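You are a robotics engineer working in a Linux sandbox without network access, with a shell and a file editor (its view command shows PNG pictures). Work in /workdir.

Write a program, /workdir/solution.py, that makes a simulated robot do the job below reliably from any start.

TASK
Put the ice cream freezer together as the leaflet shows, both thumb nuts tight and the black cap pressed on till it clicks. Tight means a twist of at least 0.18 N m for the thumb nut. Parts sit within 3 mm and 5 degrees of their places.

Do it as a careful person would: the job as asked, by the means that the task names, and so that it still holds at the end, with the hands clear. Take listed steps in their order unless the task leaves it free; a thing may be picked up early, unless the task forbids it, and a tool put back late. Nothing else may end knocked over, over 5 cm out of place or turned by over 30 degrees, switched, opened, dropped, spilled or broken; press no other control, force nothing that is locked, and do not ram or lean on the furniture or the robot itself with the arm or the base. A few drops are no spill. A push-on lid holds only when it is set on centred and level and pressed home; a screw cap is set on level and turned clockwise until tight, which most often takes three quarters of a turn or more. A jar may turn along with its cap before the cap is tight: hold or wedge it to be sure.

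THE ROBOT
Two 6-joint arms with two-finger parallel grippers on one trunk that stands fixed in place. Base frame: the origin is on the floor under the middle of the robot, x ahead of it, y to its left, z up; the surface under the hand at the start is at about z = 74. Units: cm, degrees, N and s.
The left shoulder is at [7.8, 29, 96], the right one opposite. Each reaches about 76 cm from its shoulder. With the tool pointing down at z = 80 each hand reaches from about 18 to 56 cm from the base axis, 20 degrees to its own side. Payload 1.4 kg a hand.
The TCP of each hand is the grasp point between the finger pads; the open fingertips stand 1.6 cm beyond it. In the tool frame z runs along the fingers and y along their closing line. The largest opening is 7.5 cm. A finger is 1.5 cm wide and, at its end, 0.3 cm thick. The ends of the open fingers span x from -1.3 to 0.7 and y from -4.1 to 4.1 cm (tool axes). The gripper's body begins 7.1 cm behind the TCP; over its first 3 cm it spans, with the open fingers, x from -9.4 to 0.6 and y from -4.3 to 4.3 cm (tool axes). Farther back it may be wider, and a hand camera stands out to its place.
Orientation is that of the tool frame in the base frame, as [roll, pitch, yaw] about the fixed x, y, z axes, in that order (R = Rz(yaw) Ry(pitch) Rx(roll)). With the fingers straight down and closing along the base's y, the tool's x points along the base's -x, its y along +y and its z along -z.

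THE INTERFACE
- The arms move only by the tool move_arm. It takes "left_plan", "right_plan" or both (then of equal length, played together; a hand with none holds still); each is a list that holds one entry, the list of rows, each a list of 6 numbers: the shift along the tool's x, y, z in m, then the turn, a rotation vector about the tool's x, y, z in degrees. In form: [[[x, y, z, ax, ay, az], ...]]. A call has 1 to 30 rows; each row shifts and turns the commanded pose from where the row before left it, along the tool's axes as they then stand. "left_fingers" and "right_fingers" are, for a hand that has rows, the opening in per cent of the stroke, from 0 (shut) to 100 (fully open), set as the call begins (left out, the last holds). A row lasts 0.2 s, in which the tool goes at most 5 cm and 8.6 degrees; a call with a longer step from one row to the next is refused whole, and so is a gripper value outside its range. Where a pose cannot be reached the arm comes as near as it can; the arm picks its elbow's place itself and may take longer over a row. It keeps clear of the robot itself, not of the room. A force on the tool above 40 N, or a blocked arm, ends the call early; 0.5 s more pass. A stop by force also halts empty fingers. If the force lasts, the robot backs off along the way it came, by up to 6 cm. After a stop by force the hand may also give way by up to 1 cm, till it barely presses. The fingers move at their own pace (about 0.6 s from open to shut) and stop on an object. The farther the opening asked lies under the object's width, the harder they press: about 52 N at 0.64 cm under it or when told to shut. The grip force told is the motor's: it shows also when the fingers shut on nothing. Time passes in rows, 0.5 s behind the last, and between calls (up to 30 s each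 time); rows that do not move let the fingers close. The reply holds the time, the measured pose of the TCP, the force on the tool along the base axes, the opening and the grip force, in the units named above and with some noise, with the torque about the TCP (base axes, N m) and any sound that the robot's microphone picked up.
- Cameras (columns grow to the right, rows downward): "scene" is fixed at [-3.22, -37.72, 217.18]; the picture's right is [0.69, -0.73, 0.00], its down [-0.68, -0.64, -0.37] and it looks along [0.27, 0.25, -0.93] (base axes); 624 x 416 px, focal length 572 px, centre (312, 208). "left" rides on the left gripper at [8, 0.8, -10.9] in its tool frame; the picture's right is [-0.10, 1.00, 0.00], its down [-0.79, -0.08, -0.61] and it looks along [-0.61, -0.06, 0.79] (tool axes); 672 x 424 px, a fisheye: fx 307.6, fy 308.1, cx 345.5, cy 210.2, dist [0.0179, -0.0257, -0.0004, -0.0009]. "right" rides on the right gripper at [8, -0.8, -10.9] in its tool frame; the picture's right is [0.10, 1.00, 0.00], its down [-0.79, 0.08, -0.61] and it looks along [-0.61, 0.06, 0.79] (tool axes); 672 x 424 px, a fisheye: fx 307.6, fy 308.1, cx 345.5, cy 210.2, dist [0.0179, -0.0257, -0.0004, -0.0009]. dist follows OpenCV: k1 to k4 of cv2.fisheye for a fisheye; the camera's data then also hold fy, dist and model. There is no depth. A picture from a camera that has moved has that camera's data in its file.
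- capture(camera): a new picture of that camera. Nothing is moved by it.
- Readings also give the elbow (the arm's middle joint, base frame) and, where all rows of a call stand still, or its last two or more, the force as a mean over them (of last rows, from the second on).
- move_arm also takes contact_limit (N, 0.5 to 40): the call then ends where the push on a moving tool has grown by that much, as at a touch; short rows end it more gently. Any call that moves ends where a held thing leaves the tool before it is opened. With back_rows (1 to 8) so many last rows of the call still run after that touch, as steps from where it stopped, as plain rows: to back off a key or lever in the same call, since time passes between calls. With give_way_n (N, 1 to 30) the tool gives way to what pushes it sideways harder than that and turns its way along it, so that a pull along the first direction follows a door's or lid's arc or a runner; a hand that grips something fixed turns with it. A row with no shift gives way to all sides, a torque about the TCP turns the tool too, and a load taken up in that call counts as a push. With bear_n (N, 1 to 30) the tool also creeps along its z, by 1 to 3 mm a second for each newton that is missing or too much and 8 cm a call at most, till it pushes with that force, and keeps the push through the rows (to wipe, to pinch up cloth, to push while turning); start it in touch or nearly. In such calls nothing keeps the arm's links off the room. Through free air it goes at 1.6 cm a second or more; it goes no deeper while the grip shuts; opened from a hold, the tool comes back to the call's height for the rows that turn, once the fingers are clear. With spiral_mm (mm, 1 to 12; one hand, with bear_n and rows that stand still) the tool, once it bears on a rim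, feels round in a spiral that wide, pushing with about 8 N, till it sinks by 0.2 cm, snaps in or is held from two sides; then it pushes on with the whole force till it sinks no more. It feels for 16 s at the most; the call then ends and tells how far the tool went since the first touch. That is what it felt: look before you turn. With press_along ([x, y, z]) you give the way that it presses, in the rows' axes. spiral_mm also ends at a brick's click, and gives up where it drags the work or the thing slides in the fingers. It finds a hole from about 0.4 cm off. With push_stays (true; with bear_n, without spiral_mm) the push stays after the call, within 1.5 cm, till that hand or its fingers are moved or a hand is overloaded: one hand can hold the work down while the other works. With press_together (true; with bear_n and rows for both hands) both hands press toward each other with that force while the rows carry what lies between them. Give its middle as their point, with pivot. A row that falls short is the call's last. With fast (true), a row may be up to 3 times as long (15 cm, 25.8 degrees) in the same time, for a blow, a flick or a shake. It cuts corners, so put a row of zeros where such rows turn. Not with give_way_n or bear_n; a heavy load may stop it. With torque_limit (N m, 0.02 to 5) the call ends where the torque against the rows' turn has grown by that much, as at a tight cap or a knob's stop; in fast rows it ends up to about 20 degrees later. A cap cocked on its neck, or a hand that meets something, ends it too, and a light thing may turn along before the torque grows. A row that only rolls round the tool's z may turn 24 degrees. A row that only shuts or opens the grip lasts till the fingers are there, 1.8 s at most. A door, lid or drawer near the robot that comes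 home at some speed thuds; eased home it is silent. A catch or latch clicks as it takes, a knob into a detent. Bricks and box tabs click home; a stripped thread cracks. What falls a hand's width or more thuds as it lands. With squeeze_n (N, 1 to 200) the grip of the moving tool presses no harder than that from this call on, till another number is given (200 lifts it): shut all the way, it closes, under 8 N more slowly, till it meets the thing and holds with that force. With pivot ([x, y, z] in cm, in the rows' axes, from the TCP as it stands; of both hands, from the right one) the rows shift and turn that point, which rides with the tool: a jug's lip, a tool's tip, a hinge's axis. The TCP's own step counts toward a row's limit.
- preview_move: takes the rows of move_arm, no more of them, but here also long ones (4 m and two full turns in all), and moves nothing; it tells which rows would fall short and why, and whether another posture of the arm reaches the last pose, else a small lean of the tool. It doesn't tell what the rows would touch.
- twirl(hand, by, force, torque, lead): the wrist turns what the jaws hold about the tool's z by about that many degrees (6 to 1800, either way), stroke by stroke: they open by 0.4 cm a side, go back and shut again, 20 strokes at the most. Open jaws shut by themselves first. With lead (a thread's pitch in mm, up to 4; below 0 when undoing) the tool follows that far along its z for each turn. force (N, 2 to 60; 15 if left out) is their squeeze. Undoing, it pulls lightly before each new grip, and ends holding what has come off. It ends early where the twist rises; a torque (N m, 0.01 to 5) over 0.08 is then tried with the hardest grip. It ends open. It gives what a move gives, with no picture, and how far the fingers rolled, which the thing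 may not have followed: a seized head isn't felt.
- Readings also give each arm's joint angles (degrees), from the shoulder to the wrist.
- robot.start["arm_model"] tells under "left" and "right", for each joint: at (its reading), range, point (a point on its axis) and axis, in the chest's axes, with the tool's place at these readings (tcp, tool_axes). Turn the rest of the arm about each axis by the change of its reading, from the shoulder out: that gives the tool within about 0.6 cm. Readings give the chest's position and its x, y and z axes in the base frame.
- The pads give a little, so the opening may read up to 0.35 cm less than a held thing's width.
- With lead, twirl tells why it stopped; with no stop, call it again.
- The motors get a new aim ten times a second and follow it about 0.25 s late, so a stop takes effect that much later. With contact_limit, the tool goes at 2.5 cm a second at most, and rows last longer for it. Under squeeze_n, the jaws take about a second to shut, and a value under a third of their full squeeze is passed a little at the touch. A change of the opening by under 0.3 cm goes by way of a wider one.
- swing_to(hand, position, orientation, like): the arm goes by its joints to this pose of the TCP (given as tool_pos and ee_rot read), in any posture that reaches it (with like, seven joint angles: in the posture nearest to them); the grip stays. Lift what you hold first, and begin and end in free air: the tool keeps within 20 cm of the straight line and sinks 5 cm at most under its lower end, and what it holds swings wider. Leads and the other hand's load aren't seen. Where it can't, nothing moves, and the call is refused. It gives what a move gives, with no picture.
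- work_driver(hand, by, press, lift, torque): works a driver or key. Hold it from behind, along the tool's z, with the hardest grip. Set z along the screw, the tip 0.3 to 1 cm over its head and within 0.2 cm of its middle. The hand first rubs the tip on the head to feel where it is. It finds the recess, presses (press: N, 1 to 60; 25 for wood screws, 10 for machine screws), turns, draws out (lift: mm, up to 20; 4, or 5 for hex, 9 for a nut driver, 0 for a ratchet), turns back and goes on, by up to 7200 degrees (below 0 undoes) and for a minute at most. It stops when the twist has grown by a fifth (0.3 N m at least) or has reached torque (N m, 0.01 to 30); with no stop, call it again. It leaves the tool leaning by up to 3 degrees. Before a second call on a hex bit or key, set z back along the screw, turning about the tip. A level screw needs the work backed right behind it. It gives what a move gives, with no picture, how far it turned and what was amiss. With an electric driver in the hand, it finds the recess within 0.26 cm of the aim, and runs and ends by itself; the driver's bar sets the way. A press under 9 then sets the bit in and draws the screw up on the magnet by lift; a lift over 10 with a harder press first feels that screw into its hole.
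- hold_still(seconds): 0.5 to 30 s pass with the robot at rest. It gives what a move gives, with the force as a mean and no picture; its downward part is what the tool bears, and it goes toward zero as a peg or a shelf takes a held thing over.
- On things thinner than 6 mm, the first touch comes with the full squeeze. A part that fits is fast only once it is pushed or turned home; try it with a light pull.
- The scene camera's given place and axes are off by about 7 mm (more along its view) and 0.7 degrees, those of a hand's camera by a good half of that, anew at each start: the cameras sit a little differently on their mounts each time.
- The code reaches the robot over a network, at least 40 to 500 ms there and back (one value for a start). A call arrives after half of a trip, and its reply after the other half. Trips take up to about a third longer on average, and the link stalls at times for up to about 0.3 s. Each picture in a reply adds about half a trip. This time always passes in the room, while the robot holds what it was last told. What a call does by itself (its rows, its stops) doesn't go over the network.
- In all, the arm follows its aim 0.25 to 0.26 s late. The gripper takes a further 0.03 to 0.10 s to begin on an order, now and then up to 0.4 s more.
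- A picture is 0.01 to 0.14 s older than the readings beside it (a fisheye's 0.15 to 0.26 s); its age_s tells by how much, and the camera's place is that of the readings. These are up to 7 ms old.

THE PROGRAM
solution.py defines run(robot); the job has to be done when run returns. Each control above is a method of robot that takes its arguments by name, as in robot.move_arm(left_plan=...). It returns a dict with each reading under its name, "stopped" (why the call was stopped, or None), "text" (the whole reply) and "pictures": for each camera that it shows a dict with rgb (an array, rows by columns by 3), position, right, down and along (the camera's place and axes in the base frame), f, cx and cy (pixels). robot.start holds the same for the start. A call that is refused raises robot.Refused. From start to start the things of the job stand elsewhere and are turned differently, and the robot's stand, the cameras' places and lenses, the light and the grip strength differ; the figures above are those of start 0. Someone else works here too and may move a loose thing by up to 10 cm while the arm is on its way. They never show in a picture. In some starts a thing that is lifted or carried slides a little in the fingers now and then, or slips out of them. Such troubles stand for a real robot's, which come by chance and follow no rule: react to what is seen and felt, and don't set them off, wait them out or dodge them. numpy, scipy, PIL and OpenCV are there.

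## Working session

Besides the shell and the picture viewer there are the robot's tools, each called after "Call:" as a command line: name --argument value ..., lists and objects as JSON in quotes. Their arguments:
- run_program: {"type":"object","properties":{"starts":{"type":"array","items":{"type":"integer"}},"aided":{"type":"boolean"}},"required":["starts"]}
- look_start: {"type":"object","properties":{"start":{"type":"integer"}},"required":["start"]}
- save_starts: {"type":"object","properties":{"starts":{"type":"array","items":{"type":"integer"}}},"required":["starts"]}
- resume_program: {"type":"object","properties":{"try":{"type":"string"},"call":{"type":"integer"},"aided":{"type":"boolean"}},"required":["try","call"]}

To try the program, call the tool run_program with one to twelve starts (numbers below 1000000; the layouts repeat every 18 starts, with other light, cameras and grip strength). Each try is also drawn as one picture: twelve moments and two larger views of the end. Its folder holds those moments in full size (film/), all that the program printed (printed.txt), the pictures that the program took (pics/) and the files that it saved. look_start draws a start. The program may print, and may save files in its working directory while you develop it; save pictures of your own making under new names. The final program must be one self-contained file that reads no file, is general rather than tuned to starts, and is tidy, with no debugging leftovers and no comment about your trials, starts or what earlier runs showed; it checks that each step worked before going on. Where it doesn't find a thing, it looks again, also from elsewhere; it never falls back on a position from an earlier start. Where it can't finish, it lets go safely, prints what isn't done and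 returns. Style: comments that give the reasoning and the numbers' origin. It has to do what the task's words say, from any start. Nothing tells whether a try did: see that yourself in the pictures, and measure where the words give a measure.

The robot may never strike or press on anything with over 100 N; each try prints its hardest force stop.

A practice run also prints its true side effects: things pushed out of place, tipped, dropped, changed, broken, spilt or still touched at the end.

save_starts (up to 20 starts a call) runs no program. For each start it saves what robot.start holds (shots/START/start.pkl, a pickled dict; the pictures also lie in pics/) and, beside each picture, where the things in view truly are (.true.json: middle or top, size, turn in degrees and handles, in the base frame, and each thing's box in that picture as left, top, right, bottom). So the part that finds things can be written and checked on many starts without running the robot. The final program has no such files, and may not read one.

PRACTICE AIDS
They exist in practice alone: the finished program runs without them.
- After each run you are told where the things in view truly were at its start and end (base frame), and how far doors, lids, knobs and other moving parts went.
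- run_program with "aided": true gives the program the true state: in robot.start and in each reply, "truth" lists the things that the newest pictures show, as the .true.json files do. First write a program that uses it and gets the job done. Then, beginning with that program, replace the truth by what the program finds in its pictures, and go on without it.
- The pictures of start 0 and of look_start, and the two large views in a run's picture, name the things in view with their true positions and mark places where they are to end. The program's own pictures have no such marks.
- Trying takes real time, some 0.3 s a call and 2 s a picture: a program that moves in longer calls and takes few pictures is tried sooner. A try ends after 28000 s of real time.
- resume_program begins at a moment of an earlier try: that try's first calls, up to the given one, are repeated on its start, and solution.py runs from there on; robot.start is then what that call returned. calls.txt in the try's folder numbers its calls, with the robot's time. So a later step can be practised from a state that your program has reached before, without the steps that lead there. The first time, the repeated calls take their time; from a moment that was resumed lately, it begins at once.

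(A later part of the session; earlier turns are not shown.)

```bash
cd /workdir && cat brief.sh dbg.sh; ./brief.sh 36 2>&1 | cut -c1-170 | head -150
```

```text
#!/bin/bash
for d in /workdir/runs/$(printf %03d $1)_start${2:-*}; do echo "##### $d"; grep -v '     try\|  see \|truth \|stroke \|turned to\|in hand\|lifted\|   gate\|at grip\|=== state\|tighten\|   start \|torque grew\|   sunk \|press 8\|heard.: .snap' $d/dbg.txt | cut -c1-170 | awk '/^PICK|^FIT|^SCREW|released/{printf "%s | ", ($1=="released"? "rel" $3 $4 $5 $6 : $1 " " $2 " " $3 " " $4 " " $5 " " $6 " " $7); if($1=="released")print ""; next}{print}' ; done
#!/bin/bash
# dbg.sh RUN START [from-pattern]
f=$(ls -d /workdir/runs/$(printf %03d $1)_start$2)/dbg.txt
grep -v '     try\|  see \|truth thumb' $f | cut -c1-200 | sed -n "/${3:-.}/,\$p"
##### /workdir/runs/036_start12
  survey 0 missing []
PICK canister left cost 0.3 lean 16 | FIT canister cost 0.1 lean 16  | rel[0.070.0.05]True | 
PICK dasher left cost 0.7 lean 20 | FIT dasher cost 0.3 lean 20  | rel[0.290.020.16]True | 
PICK lid left cost 0.3 lean 16 | FIT lid cost 0.1 lean 16  | rel[0.04-0.010.13] | 
PICK bridge left cost 4.4 lean 40 | FIT bridge cost 3.1 lean 40  | rel[0.090.010.31]True | 
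PICK nut right cost 5.4 lean 44 | FIT nut cost 2.7 lean 44  | rel[0.130.540.55]True | 
SCREW left 8 150.0 320.0   |    # 288 move_arm stopped in row 2 (left hand): the held thing left the tool; the commanded pose is now the measured one {'stopped in row 2 (
   # 294 move_arm stopped in row 13 (left hand): the held thing left the tool; the commanded pose is now the measured one {'stopped in row 13 (left hand)': 'the held thin
   # 304 move_arm stopped in row 2 (left hand): the held thing left the tool; the commanded pose is now the measured one {'stopped in row 2 (left hand)': 'the held thing 
   # 311 move_arm stopped in row 14 (left hand): the held thing left the tool; the commanded pose is now the measured one {'stopped in row 14 (left hand)': 'the held thin
PICK nut left cost 2.0 lean 24 | FIT nut cost 1.6 lean 24  | rel[0.020.60.31]True | 
SCREW right 32 220.0 350.0   | PICK crank left cost 3.4 lean 16 | FIT crank cost 1.0 lean 16  |      wiggled from 1.2835260157304162 to 0.7516852045284139
rel[0.020.167.73]True | 
PICK cap left cost 1.5 lean 36 | the cap is not where it was
  survey 0 missing []
PICK cap right cost 2.6 lean 32 | FIT cap cost 0.6 lean 33  |    press 12 [ 0.11 -0.23  0.78] F [-3.2 -3.8 13.1] snap
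rel[0.130.041.06]True | 
DONE [('canister', True), ('dasher', True), ('lid', True), ('bridge', True), ('nut', True), ('nut', True), ('crank', True), ('cap', True)]
##### /workdir/runs/036_start14
  survey 0 missing []
PICK canister left cost 0.5 lean 20 | FIT canister cost 0.2 lean 20  | rel[0.10.010.12]True | 
PICK dasher left cost 0.7 lean 24 | FIT dasher cost 0.3 lean 24  | rel[0.280.040.64]True | 
PICK lid left cost 0.7 lean 24 | FIT lid cost 0.3 lean 24  |    # 112 move_arm stopped in row 7 (left hand): the held thing left the tool; the commanded pose is now the m
the lid left the fingers
  survey 0 missing []
PICK lid left cost 1.0 lean 24 | FIT lid cost 0.7 lean 24  | rel[0.190.071.61]True | 
PICK bridge right cost 23.0 lean 8 | the crank is not where it was
  survey 0 missing []
PICK bridge right cost 24.6 lean 0 | SET DOWN bridge [47.  0. 74.  0.  0.  0.] cost 10.4 lean 1
PICK bridge left cost 10.2 lean 40 | FIT bridge cost 9.2 lean 40  |      wiggled from 2.8338131890623224 to 2.594281755785655
     wiggled from 3.0325764321345865 to 2.5082848332561234
     wiggled from 2.4211038744006252 to 2.4405476651315148
     wiggled from 2.381002353368739 to 2.4096803080461875
     wiggled from 2.305900526295016 to 2.3529381343674167
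     wiggled from 2.26801897548253 to 2.317400512558134
     wiggled from 2.2533135724594295 to 2.267227759856123
     wiggled from 2.264612748356239 to 2.306410211309167
     wiggled from 2.2496966595570704 to 2.235758125872035
   route short by -0.10802910694870498
rel[0.27-0.423.11] | 
PICK bridge left cost 3.6 lean 9 | the bridge is not where it was
  survey 0 missing ['bridge']
  survey 1 missing ['bridge']
  survey 2 missing ['bridge']
  survey 3 missing ['bridge']
  survey 4 missing ['bridge']
  survey 5 missing ['bridge']
  survey 6 missing ['bridge']
  survey 7 missing ['bridge']
  survey 8 missing ['bridge']
  survey 9 missing ['bridge']
  survey 10 missing ['bridge']
  survey 0 missing ['bridge']
  survey 1 missing ['bridge']
  survey 2 missing ['bridge']
  survey 3 missing ['bridge']
  survey 4 missing ['bridge']
  survey 5 missing ['bridge']
  survey 6 missing ['bridge']
  survey 7 missing ['bridge']
  survey 8 missing ['bridge']
  survey 9 missing ['bridge']
  survey 10 missing ['bridge']
  survey 0 missing ['bridge']
  survey 1 missing ['bridge']
  survey 2 missing ['bridge']
  survey 3 missing ['bridge']
  survey 4 missing ['bridge']
  survey 5 missing ['bridge']
  survey 6 missing ['bridge']
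  survey 7 missing ['bridge']
  survey 8 missing ['bridge']
  survey 9 missing ['bridge']
  survey 10 missing ['bridge']
DONE [('canister', True), ('dasher', True), ('lid', True), ('bridge', False), ('nut', False), ('nut', False), ('crank', False), ('cap', False)]
##### /workdir/runs/036_start19
  survey 0 missing ['nut']
  survey 1 missing []
PICK canister left cost 0.3 lean 16 | FIT canister cost 0.2 lean 17  | rel[0.090.010.1] | 
PICK dasher left cost 0.8 lean 24 | FIT dasher cost 0.4 lean 24  | rel[0.22-0.030.14] | 
PICK lid left cost 0.4 lean 16 | FIT lid cost 0.1 lean 16  | rel[0.150.050.02]True | 
PICK bridge right cost 5.0 lean 40 | FIT bridge cost 2.7 lean 40  |      wiggled from 3.389387419265585 to 3.229269722783439
     wiggled from 0.9715015607394939 to 0.3899125208293093
rel[0.130.050.35]True | 
PICK nut left cost 1.2 lean 12 | FIT nut cost 1.1 lean 11  | rel[0.050.720.46]True | 
SCREW left 24 190.0 340.0   | MAKE WAY [-3.46 -2.    0.  ]
PICK pail left cost 0.2 lean 0 | slid left # 346 true [41.15 12.82 86.7 ] err [2.9  1.76 0.04] [ 1.67 -4.52  0.99] F [12.2  4.  -2.3] [-0.33  0.61  0.11] w 0.89 55.7
slid left # 347 true [39.87 12.   86.61] err [ 1.63  0.94 -0.04] [ 3.53 -8.42  2.31] F [15.9  5.3 -4.9] [-0.09  0.24  0.18] w 0.88 55.8
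slid left # 348 true [37.83 10.52 86.65] err [-0.42 -0.54 -0.01] [ 3.8  -8.    1.97] F [13.7  3.5 -4.9] [-0.02  0.26  0.23] w 0.86 56.1
PICK nut left cost 5.1 lean 40 | FIT nut cost 2.3 lean 40  |    route short by -0.785730312187167
rel[0.010.60.43]True | 
SCREW left 32 160.0 310.0   | PICK crank left cost 3.3 lean 40 | FIT crank cost 1.7 lean 41  | rel[0.47-0.060.16] | 
PICK cap left cost 0.1 lean 8 | FIT cap cost 0.0 lean 8  | rel[0.16-0.0.12] | 
DONE [('canister', True), ('dasher', True), ('lid', True), ('bridge', True), ('nut', True), ('nut', True), ('crank', True), ('cap', True)]
##### /workdir/runs/036_start20
  survey 0 missing []
PICK canister left cost 0.1 lean 8 | FIT canister cost 0.1 lean 8  | rel[0.070.050.18]True | 
PICK dasher left cost 0.4 lean 12 | FIT dasher cost 0.1 lean 12  | rel[0.240.060.11]True | 
PICK lid left cost 0.1 lean 8 | FIT lid cost 0.0 lean 8  | rel[0.230.090.1] | 
PICK bridge right cost 3.7 lean 40 | FIT bridge cost 1.2 lean 40  |    # 152 move_arm stopped in row 9 (right hand): the held thing left the tool; the commanded pose is n
the bridge left the fingers
  survey 0 missing []
PICK bridge left cost 3.3 lean 45 | FIT bridge cost 1.8 lean 40  |      wiggled from 0.9658601689201269 to 0.28959794420491036
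rel[0.050.050.2] | 
PICK nut left cost 1.0 lean 0 | FIT nut cost 1.0 lean 1  | rel[0.020.610.42]True | 
SCREW left 0 195.0 365.0   | PICK nut left cost 2.0 lean 24 | the nut is not where it was
  survey 0 missing ['nut']
  survey 1 missing []
PICK nut left cost 1.5 lean 16 | FIT nut cost 2.2 lean 16  |      wiggled from 0.7551423526237713 to 0.7381068487809941
     wiggled from 0.7314469985619994 to 0.8382500692491206
     wiggled from 0.7510244980869984 to 0.7350117311033344
     wiggled from 0.9400791558245558 to 0.9330283789706826
     wiggled from 0.915326984138396 to 0.899847858985261
     wiggled from 0.94208653929919 to 0.6894132494745335
rel[0.060.640.67]True | 
SCREW left 24 230.0 380.0   | PICK crank right cost 8.2 lean 40 | FIT crank cost 7.1 lean 39  | rel[0.150.031.17]True | 
PICK cap left cost 1.7 lean 36 | FIT cap cost 0.8 lean 37  |    press 12 [ 0.11 -0.26  0.38] F [-1.3  0.  13.5] snap
rel[0.190.040.47]True | 
DONE [('canister', True), ('dasher', True), ('lid', True), ('bridge', True), ('nut', True), ('nut', True), ('crank', True), ('cap', True)]
##### /workdir/runs/036_start21
  survey 0 missing []
PICK canister left cost 0.5 lean 20 | FIT canister cost 0.3 lean 21  | rel[0.060.0.1] | 
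PICK dasher right cost 0.7 lean 24 | FIT dasher cost 0.3 lean 24  | rel[0.130.020.17]True | 
PICK lid left cost 0.6 lean 16 | FIT lid cost 0.4 lean 16  | rel[0.040.020.07]True | 
PICK bridge right cost 2.0 lean 24 | FIT bridge cost 0.7 lean 24  | rel[0.050.120.55]True | 
PICK nut right cost 1.1 lean 8 | FIT nut cost 1.0 lean 8  | rel[0.030.540.42]True | 
SCREW right 8 200.0 370.0   | PICK nut left cost 1.2 lean 12 | FIT nut cost 1.1 lean 12  | rel[0.090.660.1] | 
SCREW left 24 160.0 310.0   | PICK crank left cost 1.2 lean 24 | FIT crank cost 0.6 lean 24  | rel[0.220.258.03]True | 
PICK cap right cost 1.1 lean 16 | FIT cap cost 0.6 lean 17  |    press 12 [ 0.17 -0.03  0.6 ] F [-1.5 -1.2 12.6] snap
rel[0.040.181.13]True | 
DONE [('canister', True), ('dasher', True), ('lid', True), ('bridge', True), ('nut', True), ('nut', True), ('crank', True), ('cap', True)]
##### /workdir/runs/036_start23
  survey 0 missing []
PICK canister left cost 0.0 lean 4 | FIT canister cost 0.0 lean 4  | rel[0.090.020.2] | 
PICK dasher left cost 0.7 lean 24 | FIT dasher cost 0.3 lean 24  | rel[0.260.010.3] | 
PICK lid left cost 1.2 lean 32 | FIT lid cost 0.6 lean 32  | rel[0.190.030.06]True | 
PICK bridge left cost 2.5 lean 40 | FIT bridge cost 1.0 lean 40  |      wiggled from 0.9662603786651935 to 0.0862467369388149
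rel[0.070.030.14]True | 
PICK nut left cost 1.0 lean 0 | FIT nut cost 0.9 lean 0  | rel[0.020.70.72]True | 
SCREW left 0 235.0 405.0   | PICK nut left cost 1.0 lean 0 | the nut is not where it was
  survey 0 missing ['nut']
  survey 1 missing []
PICK nut left cost 1.0 lean 0 | FIT nut cost 0.9 lean 0  | rel[0.030.650.28]True | 
SCREW left 8 245.0 415.0   | PICK crank right cost 11.5 lean 0 | SET DOWN crank [ 27.     3.05  74.43   3.15   3.13 -89.97] cost 1.2 lean 4
PICK crank left cost 0.7 lean 0 | FIT crank cost 0.5 lean 0  | rel[0.160.136.95]True | 
PICK cap left cost 0.1 lean 8 | FIT cap cost 0.0 lean 7  | rel[0.1-0.040.35] | 
DONE [('canister', True), ('dasher', True), ('lid', True), ('bridge', True), ('nut', True), ('nut', True), ('crank', True), ('cap', True)]
```

View /workdir/runs/036_start14/film.png

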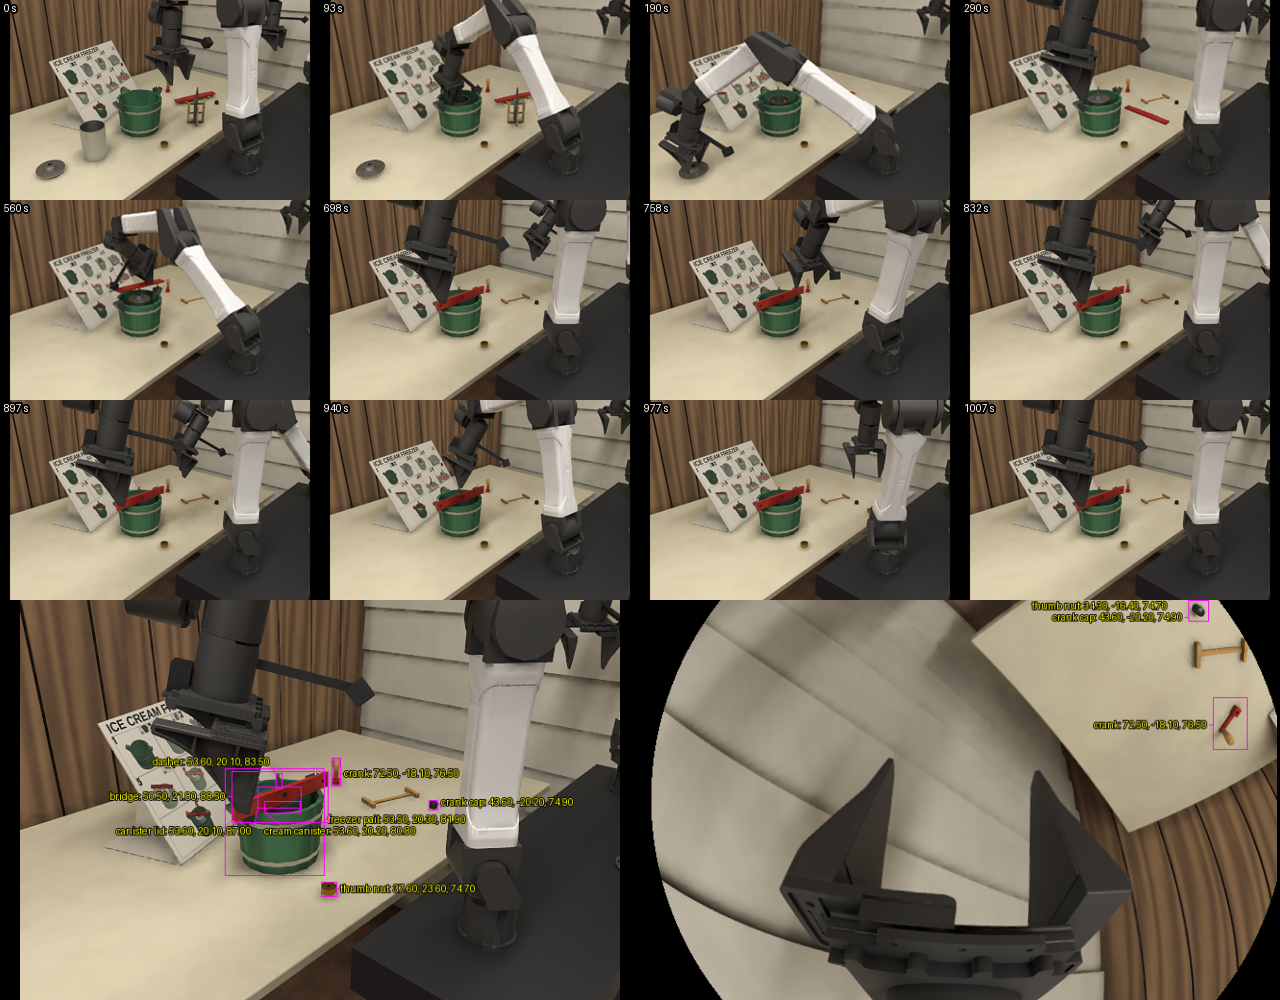

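```bash
cd /workdir && sed -n '/PICK bridge right cost 24.6/,/survey 0 missing ..bridge/p' runs/036_start14/dbg.txt | cut -c1-200 | head -190
```

```text
PICK bridge right cost 24.6 lean 0 [ 52.22 -20.91  77.03]
  see 168 right pail 53:0.94/0.5, bridge 461:0.98/0.8, nut 44:0.91/1.7, crank 109:0.98/0.7, cap 32:0.94/0.7
  see 170 right bridge 529:0.98/3.1
  see 172 right bridge 506:0.91/1.9
at grip right # 173 true [ 52.29 -20.82  77.07] err [0.08 0.08 0.04] [-0.14  0.22 -0.09] F [-0.4  0.4  1.4] [ 0.    0.03 -0.07] w 5.0 0.1
  see 176 right bridge 369:0.86/1.1
lifted right # 176 true [ 51.91 -21.01  78.43]  F [ 0.2  0.8 -4. ] [-0.04 -0.06 -0.05] w 2.96 52.8
   in hand moved [ 0.07  0.04  0.02  0.09 -1.    0.33]
      truth bridge [53.5, -17.4, 76.9] -108.0 1 [76.4, 77.5]
SET DOWN bridge [47.  0. 74.  0.  0.  0.] cost 10.4 lean 1
  see 178 right pail 407:0.86/1.8, nut 54:0.93/2.7, nut 55:0.89/0.7, cap 39:0.97/1.2, bridge 369:0.89/1.8J
  see 183 right pail 478:0.88/1.1, bridge 520:0.97/0.3
PICK bridge left cost 10.2 lean 40 [50.52 -0.29 75.87]
  see 186 left pail 598:0.88/1.5, bridge 185:1.00/1.0, crank 68:0.87/1.3, cap 27:0.97/2.2
  see 188 left pail 357:0.90/0.8, bridge 439:0.75/1.4
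  see 190 left pail 350:0.95/0.7, bridge 500:0.70/1.7
at grip left # 191 true [50.55 -0.35 75.89] err [ 0.05 -0.01 -0.  ] [ 0.07 -0.18  0.22] F [-5.1  4.3  1.4] [0.02 0.   0.04] w 5.05 0.1
  see 194 left pail 368:0.85/0.7, bridge!! 401:0.52/1.7
lifted left # 194 true [50.23  0.07 77.32]  F [ 0.1 -0.3 -4.1] [-0.01 -0.08  0.09] w 2.94 52.9
   in hand moved [ 0.02  0.01  0.02 -0.01 -0.03  0.03]
      truth bridge [46.6, -0.3, 76.0] 179.0 2 [75.3, 76.7]
FIT bridge cost 9.2 lean 40
=== state bridge_over at call 195
  see 196 left pail 243:1.00/1.1, bridge 405:0.62/0.5J
   gate dasher 15.8 off [-0.35  0.77  0.15] [ 0.68 -0.32 -0.59] F [-7.5  0.5 -3.2]
  see 198 left pail 255:1.00/3.0, bridge 402:0.64/0.4
   gate dasher 15.8 off [-0.06  0.27 -0.34] [ 0.27  0.57 -0.08] F [-7.8  1.1 -2.3]
  see 200 left pail 263:1.00/1.1, bridge 405:0.62/0.2
   gate dasher 15.8 off [ 0.04  0.2  -0.57] [ 0.18  0.37 -0.  ] F [ 6.3  1.7 -0.9]
  see 202 left pail 238:1.00/0.7, bridge 404:0.62/0.1
   gate dasher 15.8 off [ 0.12 -0.02  0.16] [ 0.06 -0.25  0.07] F [15.1  0.4  1.3]
  see 206 left pail 267:0.98/2.5, bridge!! 401:0.55/3.7J
   sunk [0.42 2.83 0.62] F [6.4 0.5 4.4]
      truth bridge [53.7, 19.6, 91.8] 89.0 5 [90.4, 93.2]
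  see 210 left pail 276:0.95/1.4, bridge!! 392:0.42/4.0J
   sunk [0.31 2.59 0.25] F [-6.1  0.  -0.4]
      truth bridge [53.6, 19.6, 91.8] 88.0 8 [89.8, 93.8]
     wiggled from 2.8338131890623224 to 2.594281755785655
  see 212 left pail 278:0.93/1.2, bridge!! 387:0.45/1.8J
   sunk [0.32 2.54 0.27] F [6.2 0.1 4.6]
      truth bridge [53.6, 19.6, 91.8] 88.0 8 [89.6, 93.9]
  see 213 left pail 279:0.94/0.7, bridge!! 380:0.49/1.7J
   gate pail 15.9 off [ 0.19 -0.27  0.49] [-0.26 -0.09 -0.07] F [6.2 0.1 4.6]
  see 215 left pail 276:0.94/2.7, bridge!! 385:0.47/1.8J
   gate pail 15.9 off [ 0.19 -0.27  0.5 ] [-0.39 -1.    0.  ] F [7.9 0.  1.7]
  see 217 left pail 276:0.94/3.4, bridge!! 388:0.47/1.8J
   gate pail 15.9 off [ 0.04 -0.25  0.48] [-0.38 -0.69 -0.09] F [-5.7 -0.8  0.1]
  see 219 left pail 278:0.93/0.8, bridge!! 390:0.46/1.8J
   gate pail 15.9 off [ 0.05 -0.24  0.48] [-0.37 -0.65 -0.18] F [-6.  -0.3 -0.5]
  see 221 left pail 276:0.94/0.8, bridge!! 388:0.42/1.7J
   gate pail 15.9 off [ 0.05 -0.22  0.48] [-0.36 -0.21 -0.2 ] F [-4.9 -1.1  0.6]
  see 224 left pail 279:0.93/2.4, bridge 375:0.60/1.9J
   sunk [0.21 3.03 8.48] F [-0.2 -0.6  3.7]
      truth bridge [53.5, 19.7, 91.8] 88.0 9 [89.6, 93.9]
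  see 228 left pail!! 252:0.45/1.3, bridge!! 324:0.24/3.0J
   sunk [0.2  2.51 0.66] F [-6.8  0.  -0.2]
      truth bridge [53.5, 19.8, 91.8] 89.0 5 [90.4, 93.3]
     wiggled from 3.0325764321345865 to 2.5082848332561234
  see 231 left pail!! 253:0.43/1.8, bridge!! 337:0.21/2.6J
   sunk [0.25 2.42 1.53] F [9.  2.2 9.3]
      truth bridge [53.6, 19.7, 91.8] 89.0 5 [90.5, 93.2]
  see 235 left pail!! 253:0.45/1.6, bridge!! 325:0.23/3.3J
   sunk [0.2  2.44 1.16] F [-2.3  0.2  4. ]
      truth bridge [53.6, 19.6, 91.8] 89.0 5 [90.3, 93.3]
     wiggled from 2.4211038744006252 to 2.4405476651315148
  see 236 left pail!! 254:0.44/1.8, bridge!! 320:0.26/3.2J
   gate pail 15.9 off [0.22 0.02 0.39] [-0.56 -1.02  0.21] F [-2.3  0.2  4. ]
  see 238 left pail!! 253:0.44/1.0, bridge!! 324:0.24/3.3J
   gate pail 15.9 off [ 0.2  -0.01  0.45] [-0.56 -0.85  0.11] F [-5.5 -1.1  1.8]
  see 240 left pail!! 252:0.44/1.3, bridge!! 328:0.24/3.6J
   gate pail 15.9 off [ 0.18 -0.02  0.41] [-0.46 -0.84  0.19] F [-3.2  0.2  2.9]
  see 242 left pail!! 251:0.44/1.1, bridge!! 326:0.23/3.4J
   gate pail 15.9 off [ 0.17 -0.01  0.46] [-0.37 -0.27 -0.08] F [-7.4 -0.7  2. ]
  see 244 left pail!! 254:0.44/1.1, bridge!! 338:0.24/3.9J
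   gate pail 15.9 off [ 0.19 -0.04  0.43] [-0.46 -0.97  0.02] F [3.5 1.  3.7]
  see 247 left pail!! 253:0.43/2.1, bridge!! 325:0.26/3.4J
   sunk [0.19 2.38 1.41] F [ 5.4  1.4 10.8]
      truth bridge [53.5, 19.6, 91.8] 89.0 5 [90.3, 93.3]
  see 251 left pail!! 255:0.42/2.2, bridge!! 323:0.23/3.6J
   sunk [0.18 2.41 1.08] F [-2.9 -0.8  5.9]
      truth bridge [53.5, 19.6, 91.8] 89.0 6 [90.2, 93.4]
     wiggled from 2.381002353368739 to 2.4096803080461875
  see 252 left pail!! 254:0.44/2.2, bridge!! 313:0.27/3.7J
   gate pail 15.9 off [0.18 0.06 0.36] [-0.15 -1.07 -0.07] F [-2.9 -0.8  5.9]
  see 254 left pail!! 252:0.44/1.8, bridge!! 288:0.44/3.6J
   gate pail 15.9 off [0.16 0.04 0.43] [ 0.01 -0.42 -0.21] F [-7.1  1.   3.4]
  see 256 left pail!! 249:0.47/1.8, bridge!! 287:0.32/3.4J
   gate pail 15.9 off [0.17 0.02 0.43] [ 0.01 -0.46 -0.06] F [ 0.5 -0.1  4.7]
  see 258 left pail!! 253:0.44/1.9, bridge!! 289:0.54/3.7J
   gate pail 15.9 off [0.16 0.02 0.39] [-0.08 -0.75  0.03] F [6.8 1.6 7.4]
  see 260 left pail!! 254:0.44/2.4, bridge!! 326:0.25/3.6J
   gate pail 15.9 off [ 0.12 -0.01  0.32] [-0.08 -0.68  0.06] F [-6.7  0.7  6.8]
  see 263 left pail!! 254:0.43/2.8, bridge!! 334:0.25/4.0J
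   sunk [0.22 2.31 1.54] F [-0.9  1.1 11.8]
      truth bridge [53.5, 19.5, 91.8] 89.0 5 [90.3, 93.3]
  see 267 left pail!! 254:0.43/2.6, bridge!! 337:0.28/3.9J
   sunk [0.22 2.35 1.16] F [-8.3  0.7  7.6]
      truth bridge [53.5, 19.4, 91.8] 89.0 5 [90.3, 93.2]
     wiggled from 2.305900526295016 to 2.3529381343674167
  see 268 left pail!! 253:0.43/2.7, bridge!! 338:0.24/3.8J
   gate pail 15.9 off [ 0.09 -0.24  0.3 ] [-0.64 -0.97  0.21] F [-8.3  0.7  7.6]
  see 270 left pail!! 251:0.45/2.6, bridge!! 344:0.21/3.6J
   gate pail 15.9 off [ 0.07 -0.22  0.32] [-0.64 -0.97  0.21] F [-5.  -0.4  6.6]
  see 272 left pail!! 250:0.46/2.4, bridge!! 333:0.28/3.7J
   gate pail 15.9 off [ 0.06 -0.19  0.37] [-0.47 -0.09 -0.26] F [-6.5 -1.   5.4]
  see 274 left pail!! 252:0.45/3.0, bridge!! 332:0.27/3.7J
   gate pail 15.9 off [ 0.11 -0.16  0.33] [-0.55 -0.44 -0.15] F [4.4 0.1 8.6]
  see 276 left pail!! 251:0.46/3.1, bridge!! 329:0.24/3.7J
   gate pail 15.9 off [ 0.12 -0.15  0.34] [-0.48 -0.72 -0.06] F [ 9.  -0.2  9.5]
  see 279 left pail!! 252:0.42/3.6, bridge!! 431:0.23/2.1J
   sunk [0.23 2.27 1.16] F [ 5.1  1.1 15.7]
      truth bridge [53.5, 19.3, 91.8] 89.0 5 [90.4, 93.2]
  see 283 left pail!! 253:0.42/3.1, bridge!! 337:0.26/3.8J
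   sunk [0.28 2.32 0.99] F [-7.   0.1  8.3]
      truth bridge [53.5, 19.3, 91.8] 89.0 5 [90.3, 93.2]
     wiggled from 2.26801897548253 to 2.317400512558134
  see 284 left pail!! 255:0.42/3.1, bridge!! 338:0.28/3.8J
   gate pail 15.9 off [ 0.31 -0.19  0.27] [-0.63 -0.77 -0.04] F [-7.   0.1  8.3]
  see 286 left pail!! 252:0.42/3.0, bridge!! 334:0.29/3.9J
   gate pail 15.9 off [ 0.17 -0.21  0.27] [-0.71 -0.83 -0.17] F [-5.1 -0.2  8.5]
  see 288 left pail!! 251:0.43/2.4, bridge!! 336:0.27/3.8J
   gate pail 15.9 off [ 0.23 -0.22  0.34] [-0.63 -0.77 -0.11] F [-2.3  0.4  9.5]
  see 290 left pail!! 252:0.45/2.7, bridge!! 324:0.28/3.5J
   gate pail 15.9 off [ 0.17 -0.22  0.31] [-0.64 -0.6  -0.05] F [-3.9  0.3  9.5]
  see 292 left pail!! 249:0.45/2.8, bridge!! 337:0.27/3.8J
   gate pail 15.9 off [ 0.11 -0.21  0.31] [-0.64 -0.46 -0.1 ] F [-5.1 -0.3 10.1]
  see 295 left pail!! 252:0.41/3.8, bridge!! 336:0.26/3.5J
   sunk [0.23 2.25 1.37] F [ 3.8  1.6 15.2]
      truth bridge [53.5, 19.3, 91.8] 89.0 5 [90.4, 93.2]
  see 299 left pail!! 251:0.42/3.8, bridge!! 320:0.27/3.2J
   sunk [0.28 2.27 1.32] F [-5.9  1.   9.2]
      truth bridge [53.4, 19.2, 91.8] 89.0 5 [90.4, 93.2]
     wiggled from 2.2533135724594295 to 2.267227759856123
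  see 300 left pail!! 252:0.40/3.8, bridge!! 339:0.24/3.5J
   gate pail 15.9 off [-0.08 -0.19  0.22] [-0.84 -1.02 -0.01] F [-5.9  1.   9.2]
  see 302 left pail!! 251:0.44/3.0, bridge!! 337:0.23/3.2J
   gate pail 15.9 off [-0.1  -0.21  0.3 ] [-0.86 -0.38 -0.05] F [-6.3 -1.1  8.9]
  see 304 left pail!! 250:0.47/3.0, bridge!! 338:0.24/3.3J
   gate pail 15.9 off [-0.1  -0.19  0.33] [-0.77  0.18 -0.06] F [-5.1 -0.2  7.1]
  see 306 left pail!! 249:0.46/3.0, bridge!! 338:0.25/3.5J
   gate pail 15.9 off [-0.08 -0.2   0.32] [-0.77  0.12 -0.08] F [-2.6  0.7 10.3]
  see 308 left pail!! 248:0.46/3.0, bridge!! 341:0.22/3.3J
   gate pail 15.9 off [-0.07 -0.21  0.32] [-0.77  0.1   0.01] F [ 3.4  0.8 12.4]
  see 311 left pail!! 252:0.43/3.7, bridge!! 439:0.23/2.1J
   sunk [0.36 2.26 1.2 ] F [ 2.9  0.1 14.8]
      truth bridge [53.5, 19.2, 91.8] 89.0 4 [90.4, 93.1]
  see 315 left pail!! 253:0.44/2.9, bridge!! 336:0.26/3.9J
   sunk [0.41 2.31 0.8 ] F [-7.3  0.6 10.3]
      truth bridge [53.5, 19.1, 91.8] 89.0 5 [90.3, 93.2]
     wiggled from 2.264612748356239 to 2.306410211309167
  see 316 left pail!! 252:0.43/2.9, bridge!! 338:0.27/3.8J
   gate pail 15.9 off [ 0.15 -0.57  0.26] [-0.67 -0.44  0.11] F [-7.3  0.6 10.3]
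  see 318 left pail!! 252:0.44/3.4, bridge!! 337:0.28/3.9J
   gate pail 15.9 off [ 0.1  -0.49  0.25] [-0.67 -0.32  0.21] F [-2.4 -1.9  8.9]
  see 320 left pail!! 250:0.44/3.7, bridge!! 323:0.30/3.4J
   gate pail 15.9 off [ 0.05 -0.39  0.26] [-0.56 -0.46 -0.07] F [-4.8 -1.3  8.6]
  see 322 left pail!! 248:0.44/3.4, bridge!! 324:0.30/3.4J
   gate pail 15.9 off [ 0.06 -0.36  0.34] [-0.56 -0.52 -0.39] F [-6.3 -2.3  7.3]
  see 324 left pail!! 248:0.43/3.8, bridge!! 340:0.22/3.2J
   gate pail 15.9 off [ 0.01 -0.36  0.31] [-0.77 -0.36 -0.27] F [-2.7 -0.8  9.7]
  see 327 left pail!! 251:0.43/2.8J, bridge!! 365:0.29/2.4J
   sunk [0.22 2.25 1.95] F [ 5.5 -0.2 14.6]
      truth bridge [53.4, 19.2, 91.8] 88.0 4 [90.6, 93.0]
  see 331 left pail!! 250:0.43/4.2, bridge!! 372:0.18/1.1
   sunk [0.27 2.24 2.21] F [-1.9  0.1 10.7]
      truth bridge [53.4, 19.2, 91.8] 88.0 3 [90.7, 92.9]
     wiggled from 2.2496966595570704 to 2.235758125872035
  see 335 left pail!! 186:0.16/2.3J, bridge!! 297:0.32/3.0
   route short by -0.10802910694870498
  see 337 left pail 573:0.82/1.8, bridge 560:0.62/3.8J
   released bridge [ 0.27 -0.42  3.11] True False
      truth bridge [50.5, 21.8, 88.5] 88.0 90 [87.0, 90.0]
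PICK bridge left cost 3.6 lean 9 [53.13 20.56 89.23]
  see 339 left pail 531:0.87/0.6, nut 48:0.90/2.1
  see 341 left pail 584:0.81/0.7, bridge!! 543:0.23/0.6
the bridge is not where it was
     try bridge 0.38 1 [48.54 -1.23 74.   -0.   -0.   83.08] -> 0.00 [0.   0.   0.11] 
     try bridge 1.00 None [ 53.2   20.86  88.59  -0.17   0.05 -91.32] -> 0.00 [0.   0.29 0.73] 
     try bridge 1.00 None [ 53.2   20.86  89.69  -0.17   0.05 -91.32] -> 0.00 [0.   0.17 0.67] 
  survey 0 missing ['bridge']
```

```bash
cd /workdir && cat src/kinds.py src/parts.py
```

```text
LEANS = range(-16, 57, 8)


class Grip:
    """A way to pinch a part. point: the middle of what the pads cover, in the part's axes; overlap: how
    far they cover it. The fingers lean from the part's axis by lean, in the way of yaw, and by cant to
    the side. final: whether the part sits surely enough in this grip to be set in its place."""

    def __init__(self, point, width, overlap, yaw, lean, cant, cost, final):
        self.point, self.width, self.final = np.array(point, float), width, final and abs(lean) <= 56
        self.cost, self.lean = cost + (cant / 5) ** 2, lean
        R = rot(heading(yaw) * cant) @ hand_down(yaw, lean)
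        # A finger widens to one side, which shifts the middle of a deep overlap.
        middle = R @ [0.1 - 0.25 * overlap * np.cos(np.radians(lean)) ** 2 * (overlap > 1.5), 0, 1.6 - overlap / 2]
        # Leaning fingertips go no deeper than straight ones.
        tips = np.array([(0.655, 0, 1.6), (-0.58, 0, 1.6)]) @ R[2] - middle[2]
        back = min(0, tips.min() + overlap / 2) + max(0, tips.max() - overlap / 2)
        self.tool = pose(self.point - middle - Z * back, R)

    def moved(self, tool):
        """This grip with the tool at another pose on the part."""
        grip = copy(self)
        grip.tool, grip.point = tool, apply(tool @ inv(self.tool), self.point)
        return grip


def grips(points, width, overlap, yaws=(0,), leans=LEANS, cants=(0,), cost=0.0, final=True):
    return [Grip(point, width, overlap, yaw, lean, cant, cost, final) for point in points for yaw in yaws for lean in leans for cant in cants]


class Kind:
    """A sort of part.

    paint: the colour that it is looked for by. turns: how many yaws of it are alike. downs: its sides,
    other than the bottom, on which it can lie. seat: its height in the pail when home. gates: what it
    meets on its way down and must be in line with, as (part, height on that, play in cm)."""

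    def __init__(self, mesh, paint, turns, downs=(), grips=(), seat=0.0, gates=()):
        self.mesh, self.paint, self.turns, self.grips, self.seat, self.gates = mesh, paint, turns, grips, seat, gates
        self.alike = np.array([upright((0, 0, 0), 360 * i / turns) for i in range(turns)])
        self.rests, self.topples = [], bool(downs)
        for down in (-Z, *downs):
            axis = unit(np.cross(down, -Z)) if abs(down[2]) < 1 else Y
            self.rests.append(self.on_table(pose(R=rot(axis * np.degrees(np.arccos(-unit(down)[2]))))))

    def level(self, gate):
        """How far over its seat the part meets the gate."""
        return KINDS[gate[0]].seat + gate[1] - self.seat

    def lift(self):
        """How far over its seat the part is clear of everything."""
        return self.level(self.gates[0]) + 1.0

    def on_table(self, T):
        """The part turned as at T, touching the table, with its middle over the origin."""
        return shifted(T, np.r_[-apply(T, self.mesh.middle)[:2], TABLE - apply(T, self.mesh.points)[:, 2].min()])

    def yaws(self, rest, step):
        """The different yaws of the part in that rest, so close that none of it moves by over step cm."""
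        standing = abs(rest[2, 2]) > 0.9
        period = 360 / self.turns if standing else 360
        count = np.radians(period) * np.linalg.norm(apply(rest, self.mesh.points)[:, :2], axis=1).max() / step
        return np.linspace(0, period, 1 if standing and self.turns >= 12 else int(count) + 1, endpoint=False)


ROUND = 24
KINDS = {
    'pail': Kind(PAIL, 'green', 2, [], [
        g for a in np.arange(33.75, 150, 22.5) for g in grips([heading(a) * 7.95 + Z * 12.1], 0.9, 1.8, (a - 90, a + 90), range(-48, 49, 8), final=False)]),
    'bridge': Kind(BRIDGE, 'red', 2, [], [
        *(g for x in (-4.5, -2.8, 0, 3.4, 4.5) for g in grips([(x, 0, 0.3)], 3.04, 1.2, cants=(0, -7, 7, -14, 14), cost=abs(x) / 4)),
        *(g for x in (-4.5, 0, 4.5) for g in grips([(x, 0, 0.55)], 3.04, 0.66, cants=(0, -7, 7), cost=2 + abs(x) / 4))],
        EAR, [('dasher', 15.8, 0.12), ('pail', STUD_TOP, 0.07)]),
    # Wider than the jaws open, so it is taken by its wall. Fallen, it can be turned by a pinch on its back.
    'canister': Kind(CANISTER, 'tin', ROUND, [X], [
        *grips([(0, -3.85, 10.2), (0, 3.85, 10.2)], 0.5, 2.0, leans=range(-56, 57, 4)),
        *(g for side in (-1, 1) for g in grips([(-1.4 * side, 0, 5.2)], 7.4, 0.4, leans=side * np.arange(58, 123, 8), cost=2, final=False))],
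        FLOOR, [('pail', RIM, 0.8), ('pail', 2.4, 0.08)]),
    'lid': Kind(LID, 'tin', ROUND, [], grips([(0, 0, 1.72)], 3.2, 1.2), FLOOR + 11.2 - 0.6, [('dasher', 15.8, 0.1), ('canister', 11.2, 0.08)]),
    'dasher': Kind(DASHER, 'wood', 4, [X + Y], [
        *grips([(0, 0, 12.4)], 1.0, 2.4, (0, 15, 30, 60, 75)), *grips([(0, 0, 12.4)], 1.0, 2.4, (45,), range(-128, 129, 4))],
        FLOOR + 0.4, [('canister', 11.2, 0.1)]),
    'crank': Kind(CRANK, 'red', 1, [Y, -Y], [
        *grips([(0, 0, 0.72)], 2.2, 1.0, cants=(0, -7, 7)), *grips([(0, 0, 0.72)], 2.2, 1.0, (180,), cants=(0, -7, 7), cost=0.7),
        *grips([(5.79, 0, 3.5)], 2.15, 1.5, (0, 30, 60, 120, 150, 180, 210, 240, 300, 330), cost=1, final=False),
        *grips([(5.79, 0, 3.5)], 2.15, 1.5, (90, 270), range(-136, 137, 4), cost=1, final=False)],
        15.25, [('dasher', 15.8, 0.08)]),
    'nut': Kind(NUT, 'brass', 12, [heading(15), Z], [
        *grips([(0, 0, 0.97)], 2.7, 1.05, (15,), range(-112, 113, 4)), *grips([(0, 0, 0.8)], 2.7, 0.85, (15,), range(116, 245, 4))],
        EAR + 0.8, [('pail', STUD_TOP, 0.06)]),
    'cap': Kind(CAP, 'black', ROUND, [X], grips([(0, 0, 0.9)], 1.9, 1.2, leans=range(-136, 137, 4)), 16.45, [('dasher', 15.8, 0.06)]),
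    'rest': Kind(REST, 'wood', 2),
}
KINDS['bridge'].rests.insert(0, shifted(KINDS['bridge'].rests[0], Z * 1.2))  # on its wooden rest


class Part(Thing):
    """seen: whether its pose is known. missed: how many searches in a row have not found it. fast: whether
    it has clicked or been turned tight. home: whether its step is done."""

    def __init__(self, belief, name):
        self.kind, self.grip, self.stud, self.missed = KINDS[name], None, 0.0, 0
        self.seen = self.fast = self.home = False
        super().__init__(belief, name, self.kind.mesh)

    def middle(self):
        return apply(self.pose(), self.mesh.middle)
TABLE = 74.0


def mark(radius, height, paint, sides=16, phase=0.0, at=(0, 0, 0)):
    """The mouth of a hole in a level face."""
    return lathe([(radius + 0.03, height + 0.003, paint), (radius, height + 0.003, 'hole'), (0, height + 0.003, 'hole')], sides, phase, at)


def around(pieces, count):
    return [placed(piece, upright((0, 0, 0), 360 * i / count)) for i in range(count) for piece in pieces]


# The parts, measured from close pictures. Each has its origin under its axis and z up.
FLOOR, RIM, EAR, STUD, STUD_TOP = 1.2, 13.0, 14.3, 9.9, 15.9
PAIL = Mesh(
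    lathe([(0, 0, 'green'), (7.6, 0, 'green'), (7.75, 1.92, 'hoop'), (7.82, 2.82, 'green'), (8.37, 9.96, 'hoop'),
           (8.44, 10.87, 'green'), (8.61, RIM, 'green'), (7.7, RIM, 'green'), (6.77, FLOOR, 'wood'), (0, FLOOR, 'wood')], 16),
    lathe([(5, FLOOR, 'iron'), (5, 2.3, 'iron'), (4.08, 2.3, 'iron'), (4.08, FLOOR, 'iron')], 32),
    *around([solid([(x, y, z) for y in (-1.3, 1.3) for x, z in ((8.3, EAR), (11.3, EAR), (11.3, 13.48), (8.27, 9.47))], 'iron'),
             lathe([(0.28, EAR, 'tin'), (0.28, 15.82, 'tin'), (0.2, STUD_TOP, 'tin'), (0, STUD_TOP, 'tin')], 12, at=(STUD, 0, 0))], 2))
CANISTER = Mesh(lathe([(0, 0, 'mirror'), (4, 0, 'mirror'), (4, 11.19, 'mirror'), (3.7, 11.19, 'tin'), (3.7, 0.4, 'tin'), (0, 0.4, 'tin')], 40))
DASHER = Mesh(
    lathe([(0, 0.1, 'iron'), (0.5, 0.1, 'iron'), (0.5, 13.65, 'iron'), (0, 13.65, 'iron')], 16),
    block((-0.345, 0.345), (-0.345, 0.345), (13.65, 14.83), 'iron'),
    lathe([(0.27, 14.83, 'iron'), (0.27, 15.68, 'iron'), (0.17, 15.8, 'iron'), (0, 15.8, 'iron')], 12),
    *around([block((2.62, 3.47), (-0.275, 0.275), (0.9, 9.26), 'wood'), block((0.3, 3.4), (-0.225, 0.225), (0, 0.88), 'iron'),
             block((0.3, 2.62), (-0.16, 0.16), (4.38, 5.08), 'iron'), block((0.3, 2.62), (-0.16, 0.16), (8.39, 9.09), 'iron')], 4))
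LID = Mesh(lathe([(0, 0, 'tin'), (3.6, 0, 'tin'), (3.6, 0.58, 'tin'), (4.26, 0.58, 'tin'), (4.26, 0.84, 'tin'), (1.6, 0.84, 'tin'),
                  (1.6, 2.3, 'tin'), (0.57, 2.3, 'hole'), (0, 2.3, 'hole')], 40))
BRIDGE = Mesh(block((-11.28, 11.28), (-1.51, 1.51), (0, 0.76), 'red'), mark(0.59, 0.76, 'red'),
              *around([mark(0.38, 0.76, 'red', at=(STUD, 0, 0)), block((-7, 7), (1.45, 1.51), (0.76, 0.86), 'red')], 2))
REST = Mesh(block((-7, 7), (-0.6, 0.6), (0, 0.5), 'wood'), *around([block((6, 7), (-2.5, 2.5), (0, 1.2), 'wood')], 2))
CRANK = Mesh(
    block((-1.1, 1.1), (-1.1, 1.1), (0, 1.2), 'red'), mark(0.555, 1.2, 'red', 4, 45), block((1.1, 6.73), (-0.66, 0.66), (0.04, 0.63), 'red'),
    lathe([(0.57, 0.63, 'wood'), (0.81, 2, 'wood'), (1.085, 3.35, 'wood'), (0.95, 4.6, 'wood'), (0.77, 4.92, 'wood'), (0, 4.92, 'wood')], 20, at=(5.79, 0, 0)))
NUT = Mesh(lathe([(0, 0, 'hole'), (0.36, 0, 'brass'), (0.85, 0, 'brass'), (0.85, 0.4, 'brass'), (1.4, 0.4, 'brass'), (1.4, 1.49, 'brass'),
                  (0.32, 1.49, 'hole'), (0, 1.49, 'hole')], 12))
CAP = Mesh(lathe([(0, 0, 'black'), (0.94, 0, 'black'), (0.935, 1.1, 'black'), (0.85, 1.5, 'black'), (0.42, 1.78, 'black'), (0, 1.8, 'black')]))


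def finger_pieces(width, tip=1.25):
    """The two fingers at this opening, in tool axes: cross-sections measured from the hand's camera."""
    sections = ((-7.2, 0.3, 2.42, -9.2, 1), (-5.4, 0.3, 2.42, -6.4, 1), (-1.42, 0.08, 0.75, -2.9, 0.65), (tip, 0, 0.27, -0.58, 0.27))
    return [loft([[(x, side * (width / 2 + y), z) for x, y in ((0.655, inner), (0.655, outer), (back, back_outer), (back, inner))[::side]]
                  for z, inner, outer, back, back_outer in sections], 'black') for side in (-1, 1)]


PALM = block((-9.4, 0.7), (-5, 5), (-11, -6.6), 'black')
WRIST = [lathe([(0, -24, 'black'), (3.3, -24, 'black'), (3.3, -11, 'black'), (0, -11, 'black')], 8, at=(-4.4, 0, 0)),
         block((6.8, 10.4), (-2.2, 2.2), (-13.4, -9.9), 'black'), block((-1.5, 7), (-1.2, 1.2), (-12.6, -11.2), 'black')]
```

```bash
cd /workdir && cat mont.py && python3 mont.py 36 14 190 194 202 206 210 228
```

```text
import sys,cv2,numpy as np,glob
run,st=sys.argv[1:3];d=f'/workdir/runs/{int(run):03d}_start{st}/'
ims=[cv2.resize(cv2.imread(glob.glob(d+f'o{int(n):03d}_*')[0]),(672,424),interpolation=cv2.INTER_AREA) for n in sys.argv[3:]]
for im,n in zip(ims,sys.argv[3:]): cv2.putText(im,n,(5,20),0,0.7,(0,255,0),2)
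ims+=[ims[0]*0]*(len(ims)%2)
cv2.imwrite('/tmp/m.png',np.vstack([np.hstack(ims[i:i+2]) for i in range(0,len(ims),2)]))
```

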